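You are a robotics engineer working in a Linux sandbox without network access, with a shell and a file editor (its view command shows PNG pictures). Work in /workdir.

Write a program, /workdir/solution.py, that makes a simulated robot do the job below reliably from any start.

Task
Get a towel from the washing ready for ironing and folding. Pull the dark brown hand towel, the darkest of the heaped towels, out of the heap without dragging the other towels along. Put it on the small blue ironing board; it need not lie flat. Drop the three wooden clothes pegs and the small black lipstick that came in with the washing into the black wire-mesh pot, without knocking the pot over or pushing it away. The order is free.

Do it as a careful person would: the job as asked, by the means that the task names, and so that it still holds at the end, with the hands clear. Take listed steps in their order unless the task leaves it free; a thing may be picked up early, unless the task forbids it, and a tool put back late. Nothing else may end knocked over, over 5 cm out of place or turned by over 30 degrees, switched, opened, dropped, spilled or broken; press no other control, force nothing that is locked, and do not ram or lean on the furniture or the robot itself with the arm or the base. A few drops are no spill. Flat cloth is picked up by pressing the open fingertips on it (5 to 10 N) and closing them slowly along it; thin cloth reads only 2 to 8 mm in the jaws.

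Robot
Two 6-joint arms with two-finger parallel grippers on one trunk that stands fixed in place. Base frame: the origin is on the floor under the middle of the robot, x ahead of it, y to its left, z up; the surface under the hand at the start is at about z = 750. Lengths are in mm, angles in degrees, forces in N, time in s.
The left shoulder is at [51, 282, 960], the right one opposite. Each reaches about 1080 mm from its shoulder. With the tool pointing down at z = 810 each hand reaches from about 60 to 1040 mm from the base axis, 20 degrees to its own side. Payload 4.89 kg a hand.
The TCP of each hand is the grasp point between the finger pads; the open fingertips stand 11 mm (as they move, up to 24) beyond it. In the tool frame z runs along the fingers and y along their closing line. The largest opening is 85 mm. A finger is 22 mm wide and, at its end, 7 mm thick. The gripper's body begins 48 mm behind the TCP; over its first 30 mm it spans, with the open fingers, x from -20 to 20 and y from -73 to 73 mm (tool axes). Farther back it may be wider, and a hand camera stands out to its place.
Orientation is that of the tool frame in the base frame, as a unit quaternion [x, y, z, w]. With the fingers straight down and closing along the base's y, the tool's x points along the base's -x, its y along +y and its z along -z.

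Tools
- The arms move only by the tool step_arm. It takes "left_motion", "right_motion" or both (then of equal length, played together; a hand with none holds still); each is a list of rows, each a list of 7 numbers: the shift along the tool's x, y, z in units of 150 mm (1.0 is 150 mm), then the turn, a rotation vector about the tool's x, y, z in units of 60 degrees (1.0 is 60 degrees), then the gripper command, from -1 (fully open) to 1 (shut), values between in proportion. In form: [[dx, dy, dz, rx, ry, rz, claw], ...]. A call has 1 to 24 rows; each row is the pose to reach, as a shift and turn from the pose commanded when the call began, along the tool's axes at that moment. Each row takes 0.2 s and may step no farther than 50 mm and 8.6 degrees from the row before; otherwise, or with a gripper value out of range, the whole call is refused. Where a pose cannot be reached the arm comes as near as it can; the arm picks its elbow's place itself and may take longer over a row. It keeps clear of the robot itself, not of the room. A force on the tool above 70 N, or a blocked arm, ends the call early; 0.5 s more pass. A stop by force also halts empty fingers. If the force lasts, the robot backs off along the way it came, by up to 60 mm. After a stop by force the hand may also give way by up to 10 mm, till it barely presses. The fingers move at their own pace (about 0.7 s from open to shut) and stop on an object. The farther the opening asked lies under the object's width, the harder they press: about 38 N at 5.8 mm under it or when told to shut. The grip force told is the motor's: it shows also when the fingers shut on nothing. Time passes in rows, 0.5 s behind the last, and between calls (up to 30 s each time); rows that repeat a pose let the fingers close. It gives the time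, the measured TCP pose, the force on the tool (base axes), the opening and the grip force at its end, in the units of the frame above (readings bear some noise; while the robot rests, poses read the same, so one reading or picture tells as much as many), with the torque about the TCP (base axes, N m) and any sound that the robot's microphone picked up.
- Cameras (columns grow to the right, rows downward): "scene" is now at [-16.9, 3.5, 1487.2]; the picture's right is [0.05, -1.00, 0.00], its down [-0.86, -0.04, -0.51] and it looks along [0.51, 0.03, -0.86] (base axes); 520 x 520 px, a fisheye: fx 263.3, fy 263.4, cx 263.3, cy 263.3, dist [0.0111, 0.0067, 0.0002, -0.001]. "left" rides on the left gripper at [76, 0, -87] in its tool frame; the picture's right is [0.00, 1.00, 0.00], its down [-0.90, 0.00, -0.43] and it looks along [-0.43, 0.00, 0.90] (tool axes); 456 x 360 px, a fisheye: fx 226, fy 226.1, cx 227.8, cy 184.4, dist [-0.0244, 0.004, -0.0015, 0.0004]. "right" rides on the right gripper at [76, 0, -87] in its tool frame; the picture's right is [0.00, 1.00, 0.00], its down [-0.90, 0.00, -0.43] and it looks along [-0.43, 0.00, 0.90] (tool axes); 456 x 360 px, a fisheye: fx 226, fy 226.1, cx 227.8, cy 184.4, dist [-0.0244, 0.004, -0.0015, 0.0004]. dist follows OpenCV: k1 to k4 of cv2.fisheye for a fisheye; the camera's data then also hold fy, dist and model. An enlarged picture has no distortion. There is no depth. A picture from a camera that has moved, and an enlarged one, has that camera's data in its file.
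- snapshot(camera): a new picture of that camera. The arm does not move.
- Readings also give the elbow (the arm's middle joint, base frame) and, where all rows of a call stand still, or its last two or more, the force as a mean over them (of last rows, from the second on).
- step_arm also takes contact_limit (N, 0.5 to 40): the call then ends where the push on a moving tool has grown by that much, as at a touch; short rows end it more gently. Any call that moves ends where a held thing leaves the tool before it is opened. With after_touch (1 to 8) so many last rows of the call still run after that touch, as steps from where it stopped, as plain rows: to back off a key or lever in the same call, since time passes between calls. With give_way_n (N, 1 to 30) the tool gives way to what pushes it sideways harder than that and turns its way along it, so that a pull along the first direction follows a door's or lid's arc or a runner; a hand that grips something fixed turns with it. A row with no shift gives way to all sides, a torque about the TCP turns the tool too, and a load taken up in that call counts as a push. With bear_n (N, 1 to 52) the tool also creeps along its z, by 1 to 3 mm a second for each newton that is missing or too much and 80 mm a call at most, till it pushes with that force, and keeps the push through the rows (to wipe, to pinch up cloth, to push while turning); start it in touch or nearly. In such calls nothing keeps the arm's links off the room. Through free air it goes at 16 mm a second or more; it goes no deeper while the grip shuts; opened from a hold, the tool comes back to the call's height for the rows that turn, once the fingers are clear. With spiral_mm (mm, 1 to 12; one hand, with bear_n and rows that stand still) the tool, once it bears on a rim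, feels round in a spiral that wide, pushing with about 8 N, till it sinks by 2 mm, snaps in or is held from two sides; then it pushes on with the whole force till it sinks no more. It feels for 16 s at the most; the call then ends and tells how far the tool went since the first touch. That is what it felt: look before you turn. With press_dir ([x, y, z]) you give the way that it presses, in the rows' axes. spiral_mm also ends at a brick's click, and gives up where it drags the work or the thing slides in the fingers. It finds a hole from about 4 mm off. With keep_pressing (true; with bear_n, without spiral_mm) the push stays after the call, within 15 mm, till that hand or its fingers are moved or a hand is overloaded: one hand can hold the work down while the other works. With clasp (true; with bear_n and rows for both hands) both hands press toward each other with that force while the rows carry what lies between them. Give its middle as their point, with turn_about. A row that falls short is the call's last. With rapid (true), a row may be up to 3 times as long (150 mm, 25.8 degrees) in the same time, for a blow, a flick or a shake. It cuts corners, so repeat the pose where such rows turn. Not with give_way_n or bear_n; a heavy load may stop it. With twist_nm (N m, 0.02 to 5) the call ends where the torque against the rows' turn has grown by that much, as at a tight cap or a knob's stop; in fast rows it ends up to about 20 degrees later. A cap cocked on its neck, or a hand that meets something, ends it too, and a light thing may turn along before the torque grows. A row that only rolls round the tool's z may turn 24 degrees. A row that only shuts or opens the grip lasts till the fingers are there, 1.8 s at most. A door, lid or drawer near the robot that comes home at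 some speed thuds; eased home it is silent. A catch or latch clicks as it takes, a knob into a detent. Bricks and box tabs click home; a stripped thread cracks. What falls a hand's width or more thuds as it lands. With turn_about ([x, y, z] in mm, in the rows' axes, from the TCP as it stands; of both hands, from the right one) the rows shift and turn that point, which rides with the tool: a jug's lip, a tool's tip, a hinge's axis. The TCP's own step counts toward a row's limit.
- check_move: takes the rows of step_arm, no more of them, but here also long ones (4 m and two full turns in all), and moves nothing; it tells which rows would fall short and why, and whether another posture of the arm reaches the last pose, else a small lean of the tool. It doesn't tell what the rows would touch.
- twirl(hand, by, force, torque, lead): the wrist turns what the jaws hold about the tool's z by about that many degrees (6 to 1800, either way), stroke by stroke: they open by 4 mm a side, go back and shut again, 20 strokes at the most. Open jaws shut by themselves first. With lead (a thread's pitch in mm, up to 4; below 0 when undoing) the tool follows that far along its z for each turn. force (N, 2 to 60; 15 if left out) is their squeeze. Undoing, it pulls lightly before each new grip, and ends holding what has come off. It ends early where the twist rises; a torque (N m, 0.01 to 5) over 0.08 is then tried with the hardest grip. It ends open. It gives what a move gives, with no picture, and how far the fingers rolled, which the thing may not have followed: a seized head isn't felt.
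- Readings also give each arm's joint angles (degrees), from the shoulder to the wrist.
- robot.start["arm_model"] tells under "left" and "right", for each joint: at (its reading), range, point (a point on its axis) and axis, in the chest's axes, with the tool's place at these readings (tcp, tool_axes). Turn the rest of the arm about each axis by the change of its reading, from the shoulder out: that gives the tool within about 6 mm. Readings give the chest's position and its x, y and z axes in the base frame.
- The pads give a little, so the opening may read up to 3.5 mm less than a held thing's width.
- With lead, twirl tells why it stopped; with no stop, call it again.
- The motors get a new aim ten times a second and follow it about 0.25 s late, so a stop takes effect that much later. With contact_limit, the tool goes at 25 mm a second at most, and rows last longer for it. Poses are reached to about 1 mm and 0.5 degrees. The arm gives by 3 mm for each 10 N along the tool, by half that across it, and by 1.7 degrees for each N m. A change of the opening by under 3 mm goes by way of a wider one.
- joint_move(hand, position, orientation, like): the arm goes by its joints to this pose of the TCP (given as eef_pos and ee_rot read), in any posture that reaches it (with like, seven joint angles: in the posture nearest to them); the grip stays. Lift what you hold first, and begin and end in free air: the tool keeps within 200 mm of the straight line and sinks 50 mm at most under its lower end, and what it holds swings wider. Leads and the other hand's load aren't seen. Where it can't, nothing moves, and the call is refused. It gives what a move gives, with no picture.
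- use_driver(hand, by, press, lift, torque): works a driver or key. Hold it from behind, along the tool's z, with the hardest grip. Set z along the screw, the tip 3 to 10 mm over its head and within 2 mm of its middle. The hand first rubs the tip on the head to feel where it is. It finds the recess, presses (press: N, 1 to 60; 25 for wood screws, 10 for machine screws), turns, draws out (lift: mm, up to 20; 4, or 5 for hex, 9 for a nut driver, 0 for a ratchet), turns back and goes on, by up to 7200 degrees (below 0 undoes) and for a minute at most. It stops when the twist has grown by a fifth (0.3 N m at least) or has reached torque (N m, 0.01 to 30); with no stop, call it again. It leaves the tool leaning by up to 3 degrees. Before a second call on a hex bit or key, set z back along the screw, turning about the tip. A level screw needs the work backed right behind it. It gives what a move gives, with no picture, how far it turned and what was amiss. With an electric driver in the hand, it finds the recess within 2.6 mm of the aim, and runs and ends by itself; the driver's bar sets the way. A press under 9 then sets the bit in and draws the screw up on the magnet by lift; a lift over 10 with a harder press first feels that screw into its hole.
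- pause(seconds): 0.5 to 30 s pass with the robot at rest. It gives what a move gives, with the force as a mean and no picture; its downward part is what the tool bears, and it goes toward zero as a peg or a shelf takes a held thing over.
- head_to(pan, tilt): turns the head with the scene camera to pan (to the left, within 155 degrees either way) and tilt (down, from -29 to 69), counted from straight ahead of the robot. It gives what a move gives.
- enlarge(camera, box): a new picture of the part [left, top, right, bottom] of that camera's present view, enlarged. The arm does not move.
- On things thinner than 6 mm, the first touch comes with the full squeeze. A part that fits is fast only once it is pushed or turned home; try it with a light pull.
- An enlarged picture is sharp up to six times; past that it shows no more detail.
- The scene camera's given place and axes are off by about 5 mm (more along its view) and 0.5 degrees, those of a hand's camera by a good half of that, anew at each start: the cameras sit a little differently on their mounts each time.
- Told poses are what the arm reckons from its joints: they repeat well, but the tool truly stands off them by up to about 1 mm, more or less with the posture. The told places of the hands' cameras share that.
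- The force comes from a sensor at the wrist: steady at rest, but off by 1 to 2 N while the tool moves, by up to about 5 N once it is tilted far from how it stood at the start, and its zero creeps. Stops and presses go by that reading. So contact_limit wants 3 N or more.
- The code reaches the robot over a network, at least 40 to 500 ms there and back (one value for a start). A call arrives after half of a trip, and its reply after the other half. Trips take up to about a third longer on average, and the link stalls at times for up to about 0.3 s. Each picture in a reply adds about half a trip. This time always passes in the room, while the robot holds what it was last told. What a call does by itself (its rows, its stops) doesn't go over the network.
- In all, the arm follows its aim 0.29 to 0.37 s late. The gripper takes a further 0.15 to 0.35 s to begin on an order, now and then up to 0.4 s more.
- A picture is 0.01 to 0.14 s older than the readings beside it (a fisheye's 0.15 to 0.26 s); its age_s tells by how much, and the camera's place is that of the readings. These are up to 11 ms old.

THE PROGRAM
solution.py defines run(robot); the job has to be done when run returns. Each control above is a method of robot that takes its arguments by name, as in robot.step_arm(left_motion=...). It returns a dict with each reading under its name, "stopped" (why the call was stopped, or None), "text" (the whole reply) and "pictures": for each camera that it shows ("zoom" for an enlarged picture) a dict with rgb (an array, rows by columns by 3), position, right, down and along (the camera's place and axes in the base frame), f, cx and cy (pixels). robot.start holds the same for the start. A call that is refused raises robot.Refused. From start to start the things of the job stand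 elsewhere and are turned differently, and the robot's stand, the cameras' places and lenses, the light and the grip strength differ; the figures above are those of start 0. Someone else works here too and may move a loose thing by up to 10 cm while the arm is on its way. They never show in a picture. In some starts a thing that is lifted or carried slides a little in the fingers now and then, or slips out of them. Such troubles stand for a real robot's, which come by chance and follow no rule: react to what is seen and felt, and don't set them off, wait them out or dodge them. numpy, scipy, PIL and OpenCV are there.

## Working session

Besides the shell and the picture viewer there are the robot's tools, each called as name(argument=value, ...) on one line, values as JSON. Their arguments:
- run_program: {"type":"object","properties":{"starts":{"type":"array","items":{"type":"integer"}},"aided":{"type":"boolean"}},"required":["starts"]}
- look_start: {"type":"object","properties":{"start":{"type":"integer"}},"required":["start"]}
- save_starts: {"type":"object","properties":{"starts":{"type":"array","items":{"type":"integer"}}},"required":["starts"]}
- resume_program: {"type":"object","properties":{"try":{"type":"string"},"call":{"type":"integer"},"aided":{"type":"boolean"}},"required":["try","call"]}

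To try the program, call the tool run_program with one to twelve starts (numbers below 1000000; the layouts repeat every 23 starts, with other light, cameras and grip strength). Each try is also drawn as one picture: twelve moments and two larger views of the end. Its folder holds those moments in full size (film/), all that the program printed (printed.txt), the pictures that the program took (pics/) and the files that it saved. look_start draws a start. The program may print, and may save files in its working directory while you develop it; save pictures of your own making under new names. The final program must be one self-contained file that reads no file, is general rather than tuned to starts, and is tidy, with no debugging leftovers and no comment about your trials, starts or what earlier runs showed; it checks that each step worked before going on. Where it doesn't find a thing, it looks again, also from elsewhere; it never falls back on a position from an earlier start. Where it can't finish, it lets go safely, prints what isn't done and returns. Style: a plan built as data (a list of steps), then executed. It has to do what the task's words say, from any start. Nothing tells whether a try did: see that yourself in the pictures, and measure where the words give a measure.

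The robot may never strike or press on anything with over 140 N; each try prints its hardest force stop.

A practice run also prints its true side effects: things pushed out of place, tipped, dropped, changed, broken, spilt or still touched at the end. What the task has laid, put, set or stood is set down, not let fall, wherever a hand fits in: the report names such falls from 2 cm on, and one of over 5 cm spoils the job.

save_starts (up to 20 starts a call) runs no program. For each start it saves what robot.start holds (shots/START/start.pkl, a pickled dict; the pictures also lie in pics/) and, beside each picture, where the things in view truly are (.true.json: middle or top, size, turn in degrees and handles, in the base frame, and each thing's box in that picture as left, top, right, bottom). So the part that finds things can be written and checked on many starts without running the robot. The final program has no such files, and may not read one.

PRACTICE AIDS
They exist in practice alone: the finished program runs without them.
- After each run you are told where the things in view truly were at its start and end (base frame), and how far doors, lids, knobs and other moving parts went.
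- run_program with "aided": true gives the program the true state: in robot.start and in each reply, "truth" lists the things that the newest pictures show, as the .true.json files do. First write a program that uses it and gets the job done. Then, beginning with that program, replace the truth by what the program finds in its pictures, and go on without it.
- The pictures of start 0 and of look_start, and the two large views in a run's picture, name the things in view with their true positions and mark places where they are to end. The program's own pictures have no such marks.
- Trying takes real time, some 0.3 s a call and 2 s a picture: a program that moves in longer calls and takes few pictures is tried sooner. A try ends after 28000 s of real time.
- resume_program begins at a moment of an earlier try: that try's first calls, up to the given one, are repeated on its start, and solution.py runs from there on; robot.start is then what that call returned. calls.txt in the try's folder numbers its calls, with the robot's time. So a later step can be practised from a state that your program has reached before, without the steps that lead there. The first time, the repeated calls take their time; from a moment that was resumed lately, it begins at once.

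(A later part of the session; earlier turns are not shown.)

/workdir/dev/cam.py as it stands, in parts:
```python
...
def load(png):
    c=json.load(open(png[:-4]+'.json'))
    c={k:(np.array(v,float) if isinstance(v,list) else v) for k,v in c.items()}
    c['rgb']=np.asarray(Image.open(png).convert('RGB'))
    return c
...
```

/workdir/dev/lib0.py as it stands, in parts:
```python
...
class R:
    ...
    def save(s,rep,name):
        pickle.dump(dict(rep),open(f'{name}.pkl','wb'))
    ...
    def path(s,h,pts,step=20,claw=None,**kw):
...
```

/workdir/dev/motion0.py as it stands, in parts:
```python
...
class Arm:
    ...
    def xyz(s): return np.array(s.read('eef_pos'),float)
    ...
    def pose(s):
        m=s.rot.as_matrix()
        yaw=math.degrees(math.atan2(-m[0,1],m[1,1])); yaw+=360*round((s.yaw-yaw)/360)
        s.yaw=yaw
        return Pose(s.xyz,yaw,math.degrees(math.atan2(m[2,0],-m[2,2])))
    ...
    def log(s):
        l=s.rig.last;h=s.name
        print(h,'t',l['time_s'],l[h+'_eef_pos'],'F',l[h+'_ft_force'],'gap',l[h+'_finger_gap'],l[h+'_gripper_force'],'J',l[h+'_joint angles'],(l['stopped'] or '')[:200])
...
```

View /workdir/v/m.png

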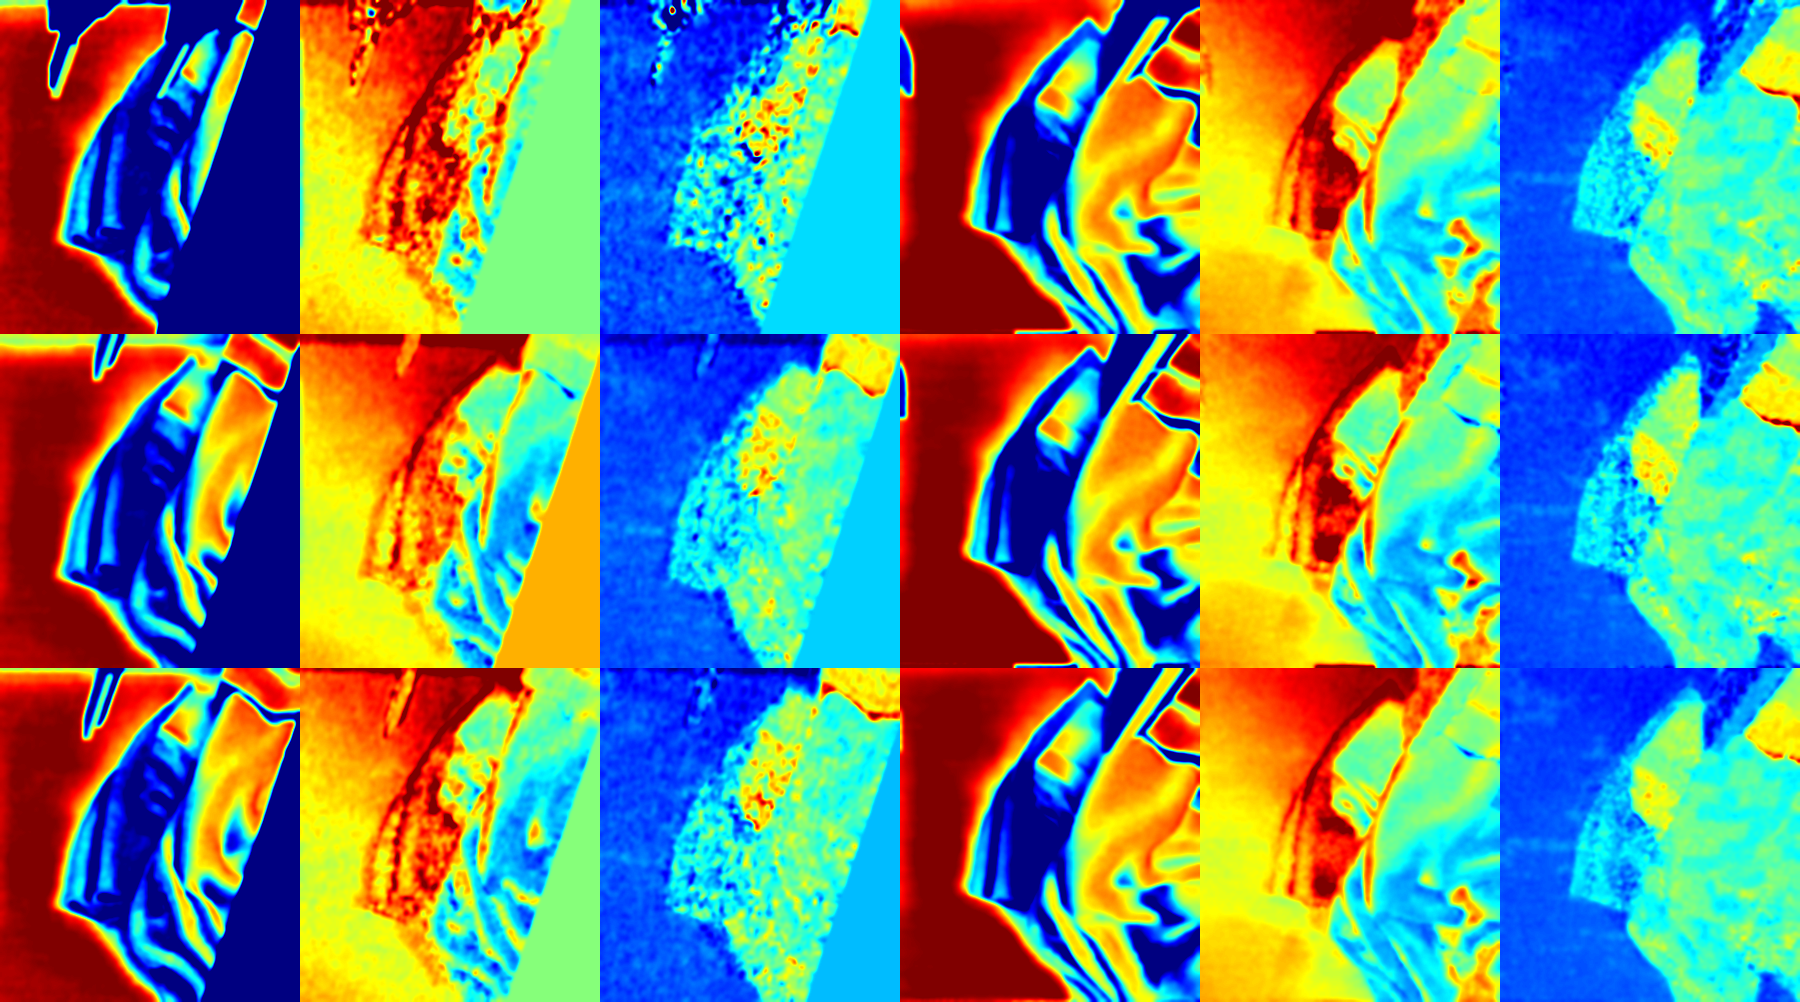

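View /workdir/v/m2.png

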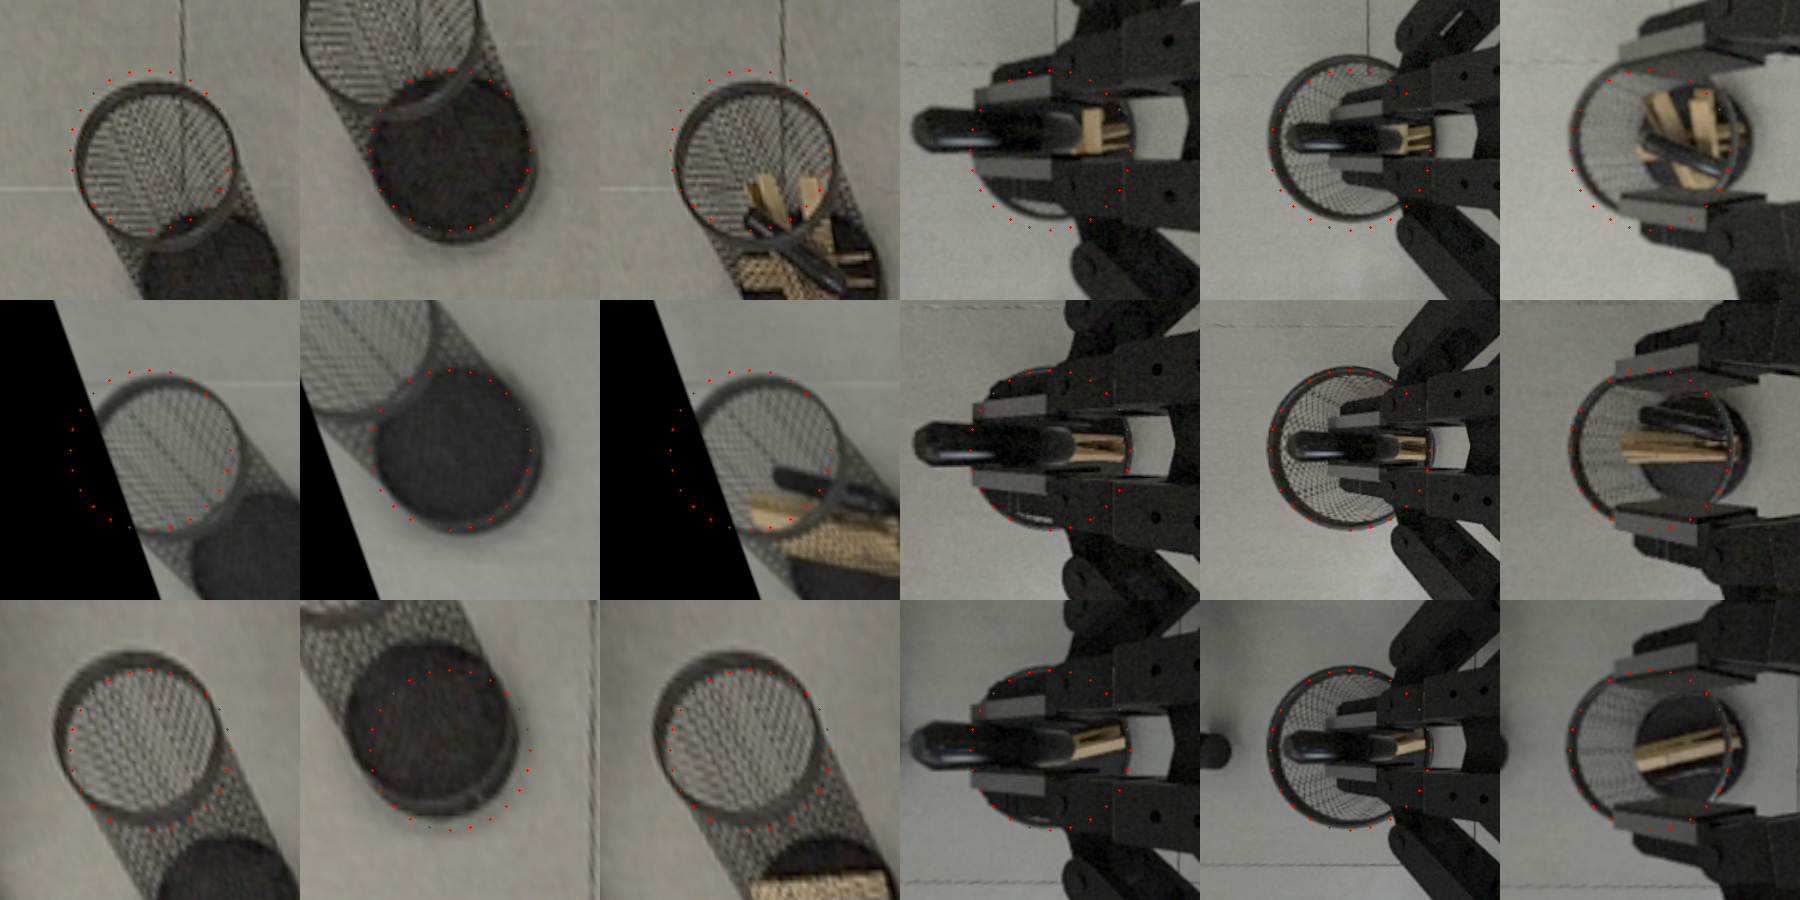

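```bash
cd /workdir; cat > dev/main.py <<'E'
"""Sort the washing: pegs and lipstick into the mesh pot, the dark towel onto the ironing board.

Lengths are in mm, angles in degrees, forces in N; places are in the robot's base frame.
"""
import itertools
import math
from collections import Counter, namedtuple

import cv2
import numpy as np
from scipy import ndimage
from scipy.spatial.transform import Rotation

# A pose of the TCP: fingers down, turned by yaw about the vertical, then by tilt about the
# closing line. A positive tilt raises the hand camera.
Pose = namedtuple("Pose", "xyz yaw tilt")
Kind = namedtuple("Kind", "name length width height")
Thing = namedtuple("Thing", "kind xy angle score")
Grasp = namedtuple("Grasp", "cost arm thing pose opening")
Step = namedtuple("Step", "goal action tries")

PEG = Kind("clothes peg", 72.0, 15.0, 10.0)
LIPSTICK = Kind("lipstick", 56.0, 14.0, 14.0)
WANTED = Counter({PEG: 3, LIPSTICK: 1})

TABLE_Z = 750.0
BOARD_TOP = TABLE_Z + 50.0
BOARD_SLAB = 18.0
POT_TOP = TABLE_Z + 98.0
POT_RADIUS = 41.0
TOWEL_HANG = 345.0          # how far the pinched towel hangs below the TCP

FULL_OPENING = 85.0
PINCH_OPENING = 66.0
TRAVEL_Z = POT_TOP + 70.0   # at this TCP height the hand and its load pass over the pot
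GRIP_DEPTH = 18.0           # from the TCP along the fingers to the middle of a small thing
DROP_YAW, DROP_TILT = -90.0, 55.0
HEAD = {"pan": 0.0, "tilt": 46.0}
PARKED = {"left": Pose(np.array([380.0, 620.0, 1130.0]), 30.0, 0.0),
          "right": Pose(np.array([380.0, -620.0, 1130.0]), -30.0, 0.0)}


class Setback(Exception):
    """A step did not work out and may be tried again."""


# ---------------------------------------------------------------- geometry

def heading(angle):
    return np.array([math.cos(math.radians(angle)), math.sin(math.radians(angle))])


def orientation(yaw, tilt):
    return Rotation.from_euler("ZY", [yaw, 180.0 + tilt], degrees=True)


def at_height(pose, z):
    return pose._replace(xyz=np.array([pose.xyz[0], pose.xyz[1], z]))


def between(start, end, count):
    """Evenly spaced poses after start, up to and including end."""
    return [Pose(*(a + (b - a) * (i + 1) / count for a, b in zip(start, end)))
            for i in range(count)]


def bar_coordinates(xy, centre, angle):
    """Distances along and across a bar from its middle."""
    return (xy - centre) @ heading(angle), (xy - centre) @ heading(angle + 90)


def fingertip(opening):
    """How far the fingertips stand beyond the TCP; they advance on an arc as they close."""
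    return math.sqrt(57.5 ** 2 - (opening / 2 - 5.5) ** 2) - 33.0


def finger_parts(opening):
    """The corners, in the tool frame, of convex pieces that enclose fingers and palm."""
    y, z = opening / 2, fingertip(opening)
    outlines = [(11.0, [(y, z), (y + 7.5, z), (y + 7.5, z - 38), (y, z - 38)]),
                (9.0, [(y + 7, z - 5), (y + 14, z - 12), (y + 16, z - 42), (y + 7, z - 42)]),
                (20.0, [(y, z - 38), (y + 15, z - 38), (30, -70), (8, -70)]),
                (14.0, [(y + 12, z - 42), (y + 30, z - 45), (70, -66), (70, -90)]),
                (30.0, [(0, -62), (38, -62), (38, -80), (0, -80)])]
    return [np.array([(x, side * a, b) for x in (-half, half) for a, b in outline])
            for half, outline in outlines for side in (-1, 1)]


def hand_points(opening):
    """Points all over the hand and its camera, in the tool frame."""
    camera = np.array(list(itertools.product((38, 98), (-22, 22), (-72, -115))), float)
    points = [(a + (b - a) * share)
              for part in finger_parts(opening) + [camera]
              for a, b in itertools.combinations(part, 2) for share in (0, 0.5, 1)]
    return np.unique(np.round(points, 1), axis=0)


# ---------------------------------------------------------------- pictures

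def project(picture, points):
    """Pixel places (column, row) of points in the base frame."""
    offset = np.asarray(points, float) - picture["position"]
    x, y, z = (offset @ picture[axis] for axis in ("right", "down", "along"))
    if picture.get("model") == "fisheye":
        radius = np.hypot(x, y) + 1e-9
        angle = np.arctan2(radius, z)
        scale = angle * np.polyval([*picture["dist"][::-1], 1.0], angle ** 2) / radius
    else:
        scale = 1.0 / np.maximum(z, 1e-3)
    return np.stack([picture["cx"] + picture["f"] * x * scale,
                     picture["cy"] + picture.get("fy", picture["f"]) * y * scale], axis=-1)


def masked(picture, solids=()):
    """The picture with a mask "clear" that leaves out these convex solids and the lens's rim."""
    rows, columns = np.indices(picture["rgb"].shape[:2])
    clear = picture.get("clear", np.ones(rows.shape, np.uint8)).copy()
    if picture.get("model") == "fisheye":
        clear[np.hypot(columns - picture["cx"], rows - picture["cy"]) > 0.97 * picture["f"]] = 0
    for corners in solids:
        outline = cv2.convexHull(np.clip(project(picture, corners), -9999, 9999).astype(np.int32))
        cv2.fillConvexPoly(clear, outline, 0)
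        cv2.polylines(clear, [outline], True, 0, 7)
    return {**picture, "clear": clear}


def pot_solid(pot):
    return [(*(pot + (POT_RADIUS + 3) * heading(angle)), z)
            for angle in range(0, 360, 15) for z in (TABLE_Z, POT_TOP)]


class TopView:
    """A picture redrawn on a level plane, with its colours told against the counter's."""

    def __init__(self, picture, z, area, cell, blur=0.0):
        self.cell = cell
        x, y = np.meshgrid(*(np.arange(low, high, cell) for low, high in zip(*area)),
                           indexing="ij")
        self.xy = np.dstack([x, y])
        pixels = project(picture, np.dstack([x, y, np.full_like(x, z)])).astype(np.float32)
        self.seen = cv2.remap(picture["clear"], pixels, None, cv2.INTER_NEAREST) > 0
        rgb = cv2.remap(picture["rgb"].astype(np.float32), pixels, None, cv2.INTER_LINEAR)
        colour = np.log(ndimage.gaussian_filter(rgb, (blur / cell, blur / cell, 0)) + 3.0)
        if self.seen.any():
            # The counter is the brightest large surface.
            shown = colour[self.seen]
            low, high = np.percentile(shown[:, 0], [70, 92])
            colour -= np.median(shown[(shown[:, 0] >= low) & (shown[:, 0] <= high)], axis=0)
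        colour[~self.seen] = 0.0
        self.light = colour.mean(axis=2)
        self.warmth = colour[..., 0] - colour[..., 2]
        self.purple = (colour[..., 0] + colour[..., 2]) / 2 - colour[..., 1]

    def disc(self, diameter):
        size = int(diameter / self.cell) | 1
        return cv2.getStructuringElement(cv2.MORPH_ELLIPSE, (size, size))

    def opened(self, mask, diameter):
        """The mask without its parts narrower than diameter."""
        return cv2.morphologyEx(mask.astype(np.uint8), cv2.MORPH_OPEN, self.disc(diameter)) > 0

    def largest(self, mask, least_area):
        """The mask's largest patch, or None if that is too small."""
        labels, count = ndimage.label(mask)
        areas = np.bincount(labels.ravel(), minlength=2)[1:] * self.cell ** 2
        return labels == areas.argmax() + 1 if count and areas.max() >= least_area else None


def around(xy, reach):
    return np.asarray(xy[:2]) - reach, np.asarray(xy[:2]) + reach


def ramp(values, low, high):
    return np.clip((values - low) / (high - low), 0.0, 1.0).astype(np.float32)


# ---------------------------------------------------------------- finding things

class Board:
    """The ironing board's outline, and the parts of the counter that are told from it."""

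    def __init__(self, outline):
        self.outline = outline
        self.low, self.high = outline.min(axis=0), outline.max(axis=0)
        # The middle of the full-width part; the board narrows toward its left end.
        self.middle = (self.low + self.high) / 2 - (0.0, 45.0)
        self.counter = (self.low + (-420.0, -190.0), np.array([self.high[0], self.high[1] + 330]))
        self.towel_area = (self.low - (90.0, 480.0), self.high + (60.0, 40.0))

    def distance(self, xy):
        """How far points lie outside the outline (below zero: inside)."""
        edges = np.roll(self.outline, -1, axis=0) - self.outline
        normals = edges[:, ::-1] * (1, -1) / np.linalg.norm(edges, axis=1, keepdims=True)
        return (xy @ normals.T - (normals * self.outline).sum(axis=1)).max(axis=-1)

    def trolley_distance(self, xy):
        """How far points lie from the corner beyond the board's tip, where the trolley stands."""
        corner = np.array([self.low[0] - 25.0, self.high[1] + 190.0])
        return np.linalg.norm(np.maximum(corner - xy, 0.0), axis=-1)


def find_board(picture):
    """The large blue patch; its top and its underside must both fall within the blue."""
    area = ((450.0, -500.0), (1250.0, 550.0))
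    top, under = (TopView(picture, z, area, 2.5, blur=3.0)
                  for z in (BOARD_TOP, BOARD_TOP - BOARD_SLAB))
    blue = [(view.warmth < -0.13) & (view.purple < 0.03) & (view.light > -0.8)
            for view in (top, under)]
    patch = top.largest(top.opened(blue[0] & blue[1], 25), 20000)
    if patch is None:
        return None
    hull = cv2.convexHull(top.xy[patch].astype(np.float32))
    return Board(cv2.approxPolyDP(hull, 3.0, True)[:, 0].astype(float))


def find_pot(picture, area, cell=1.5):
    """The middle of the pot: a thin dark ring of the pot's size at the height of its rim."""
    margin = POT_RADIUS + 8
    view = TopView(picture, POT_TOP - 2, (area[0] - margin, area[1] + margin), cell, blur=0.7)
    pad = int(margin / cell)
    rows, columns = view.light.shape

    def shifted(layer, radius, angle):
        i, j = np.round(radius * heading(angle) / cell).astype(int) + pad
        return layer[i:i + rows - 2 * pad, j:j + columns - 2 * pad]

    angles = range(0, 360, 6)
    total = seen = 0.0
    for angle in angles:
        inside, ring, outside = (shifted(view.light, POT_RADIUS + gap, angle)
                                 for gap in (-10.0, -2.0, 4.0))
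        visible = shifted(view.seen, POT_RADIUS - 2, angle) & shifted(view.seen, margin - 4, angle)
        contrast = 0.7 * ramp(outside - ring, 0.1, 0.6) + 0.3 * ramp(inside - ring, 0.05, 0.4)
        total, seen = total + visible * contrast, seen + visible
    score = ndimage.gaussian_filter(total / np.maximum(seen, 0.4 * len(angles)), 0.7)
    best = np.unravel_index(score.argmax(), score.shape)
    DEBUG['pot'] = (score, best)
    return view.xy[best[0] + pad, best[1] + pad] if score[best] > 0.55 else None


def find_bars(view, evidence, kind):
    """Bars of this kind's size that the evidence fills and that it does not surround."""
    reach = int((kind.length / 2 + 12) / view.cell)
    grid = np.dstack(np.mgrid[-reach:reach + 1, -reach:reach + 1]) * view.cell
    angles = range(0, 180, 10)
    scores = []
    for angle in angles:
        along, across = np.abs(bar_coordinates(grid, 0.0, angle))
        outside = np.maximum(along - kind.length / 2, across - kind.width / 2)
        body, border = outside <= 0, (outside > 3) & (outside < 9)
        kernel = body / body.sum() - 0.8 * border / border.sum()
        scores.append(cv2.filter2D(evidence, -1, kernel, borderType=cv2.BORDER_CONSTANT))
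    best, score = np.argmax(scores, axis=0), np.max(scores, axis=0)
    things = []
    for _ in range(8):
        cell = np.unravel_index(score.argmax(), score.shape)
        if score[cell] < 0.4:
            break
        xy, angle, quality = view.xy[cell], angles[best[cell]], float(score[cell])
        for _ in range(3):
            along, across = np.abs(bar_coordinates(view.xy, xy, angle))
            near = (along < kind.length / 2 + 25) & (across < kind.width / 2 + 3)
            body = near & (along < kind.length / 2 + 8)
            xy = np.average(view.xy[body], axis=0, weights=evidence[body] + 1e-6)
            spread = np.cov(view.xy[body].T, aweights=evidence[body] + 1e-6)
            angle = math.degrees(math.atan2(2 * spread[0, 1], spread[0, 0] - spread[1, 1])) / 2
        score[near] = score[cell] = 0.0
        length = math.sqrt(12 * np.linalg.eigvalsh(spread)[1])
        beyond = (along < kind.length / 2 + 14) & (across < kind.width / 2 + 14) & ~near
        bare = np.mean((view.light[beyond] > -0.7) & (np.abs(view.warmth[beyond]) < 0.2))
        DEBUG.setdefault('bars', []).append((kind.name, xy.round(0).tolist(), round(angle), round(quality, 2), round(length), round(bare, 2)))
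        if abs(length / kind.length - 1) < 0.2 and bare > 0.55:
            things.append(Thing(kind, xy, angle, quality))
    return things


def find_small_things(picture, area, pot):
    """Pegs (wood-coloured bars) and the lipstick (a black bar) outside the pot."""
    view = TopView(masked(picture, [pot_solid(pot)]), TABLE_Z + 6, area, 1.5, blur=0.8)
    wood = ramp(view.warmth, 0.15, 0.4) * (view.light > -1.3)
    shade = cv2.morphologyEx(view.light, cv2.MORPH_BLACKHAT, view.disc(45))
    black = ramp(shade, 0.45, 0.85) * (view.warmth < 0.35)
    return find_bars(view, wood, PEG) + find_bars(view, black, LIPSTICK)


def find_towel(picture, z, area):
    """A top view with the dark towel's patch in it (None if absent) and the other towels'.

    The dark brown towel is as dark as the shadows of the others, but they are bluish or mauve.
    """
    view = TopView(picture, z, area, 2.0, blur=3.5)
    cloth = view.light < -0.55
    brown = view.warmth - np.maximum(view.purple - 0.04, 0.0) > -0.01
    patch = view.largest(view.opened(cloth & brown & (view.light < -0.75), 30), 6000)
    others = view.opened(cloth & ~brown, 16)
    return view, None if patch is None else ndimage.binary_fill_holes(patch), others


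def choose_pinch(view, patch, others):
    """The place and yaw that keep both open fingers farthest inside the dark towel."""
    room = ndimage.distance_transform_edt(patch)
    if (others & ~patch).any():
        room = np.minimum(room, ndimage.distance_transform_edt(patch | ~others) - 14 / view.cell)
    choices = []
    for yaw in range(-40, 41, 10):
        tips = [(across * heading(yaw + 90) + along * heading(yaw)) / view.cell
                for across in np.array([-1, 0, 1]) * (PINCH_OPENING / 2 + 4) for along in (-16, 16)]
        least = np.min([ndimage.shift(room, -tip, order=1) for tip in tips], axis=0) * view.cell
        score = ndimage.gaussian_filter(least + 0.1 * room * view.cell, 2.0) - 0.1 * abs(yaw)
        best = np.unravel_index(score.argmax(), score.shape)
        choices.append((score[best], tuple(view.xy[best]), yaw))
    _, xy, yaw = max(choices)
    return np.array(xy), yaw


def finger_offset(picture, tcp, rotation, opening):
    """How far the hand camera truly stands off its told place along the closing line.

    The fingers are mirror images, so their axis of symmetry in the picture marks the tool's.
    """
    tip = tcp + rotation.apply([11.0, 0.0, fingertip(opening) - 12])
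    (column, row), (edge, _) = project(picture, [tip, tip + rotation.apply([0, opening / 2, 0])])
    band = np.log(picture["rgb"][int(row) - 10:int(row) + 10].mean(axis=(0, 2)) + 3.0)
    span = np.arange(edge - column - 6, edge - column + 36)
    shifts = np.arange(-16.0, 16.0, 0.25)
    right, left = (np.interp(column + shifts[:, None] + side * span, np.arange(len(band)), band)
                   for side in (1, -1))
    shift = shifts[np.abs(right - left).sum(axis=1).argmin()]
    return -shift * opening / 2 / (edge - column)


DEBUG = {}
E
cat > dev/t2.py <<'E'
import sys,time; sys.path.insert(0,'dev')
from main import *
import pickle, json
from PIL import Image
def hand(d,h='left',cal=True):
    st=d['state']; tcp=np.array(st[h+'_eef_pos']); R=Rotation.from_quat(st[h+'_ee_rot']); w=st[h+'_finger_gap']
    off=finger_offset(d['pic'],tcp,R,w)
    return tcp,R,w,off
ims=[]
for r in ['006_start0','006_start4','006_start7']:
    D=pickle.load(open(f'runs/{r}/data.pkl','rb'))
    offs=[hand(d)[3] for d in D if d['tag'] in('high','low')]; print(r,np.round(offs,1))
    off=np.median(offs)
    for tag in ['low','held','heap1','inpot']:
        d=[d for d in D if d['tag']==tag][-1]
        tcp,R,w,_=hand(d,d['cam'])
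        pic={**d['pic'],'position':d['pic']['position']+(R.apply([0,off,0]) if d['cam']=='left' else 0)}
        pic=masked(pic,[tcp+R.apply(p) for p in finger_parts(w)])
        a=((pic['rgb']/255.)**.6*255).astype(np.uint8); a[...,0][pic['clear']==0]//=3
        ims.append(a)
Image.fromarray(np.vstack([np.hstack(ims[i:i+4]) for i in (0,4,8)])).save('v/m.png')
print(len(hand_points(36)))
E
python3 dev/t2.py
```

```text
006_start0 [-5.2 -5.1 -4.8 -5.2  0.8 -4.3 -4.7 -4.8]
006_start4 [-0.5 -0.8 -1.6 -1.7 -0.8 -0.8 -0.9 -1.3]
006_start7 [-0.9 -0.8 -0.9 -0.9 -1.  -1.3 -1.  -1.3]
302
```

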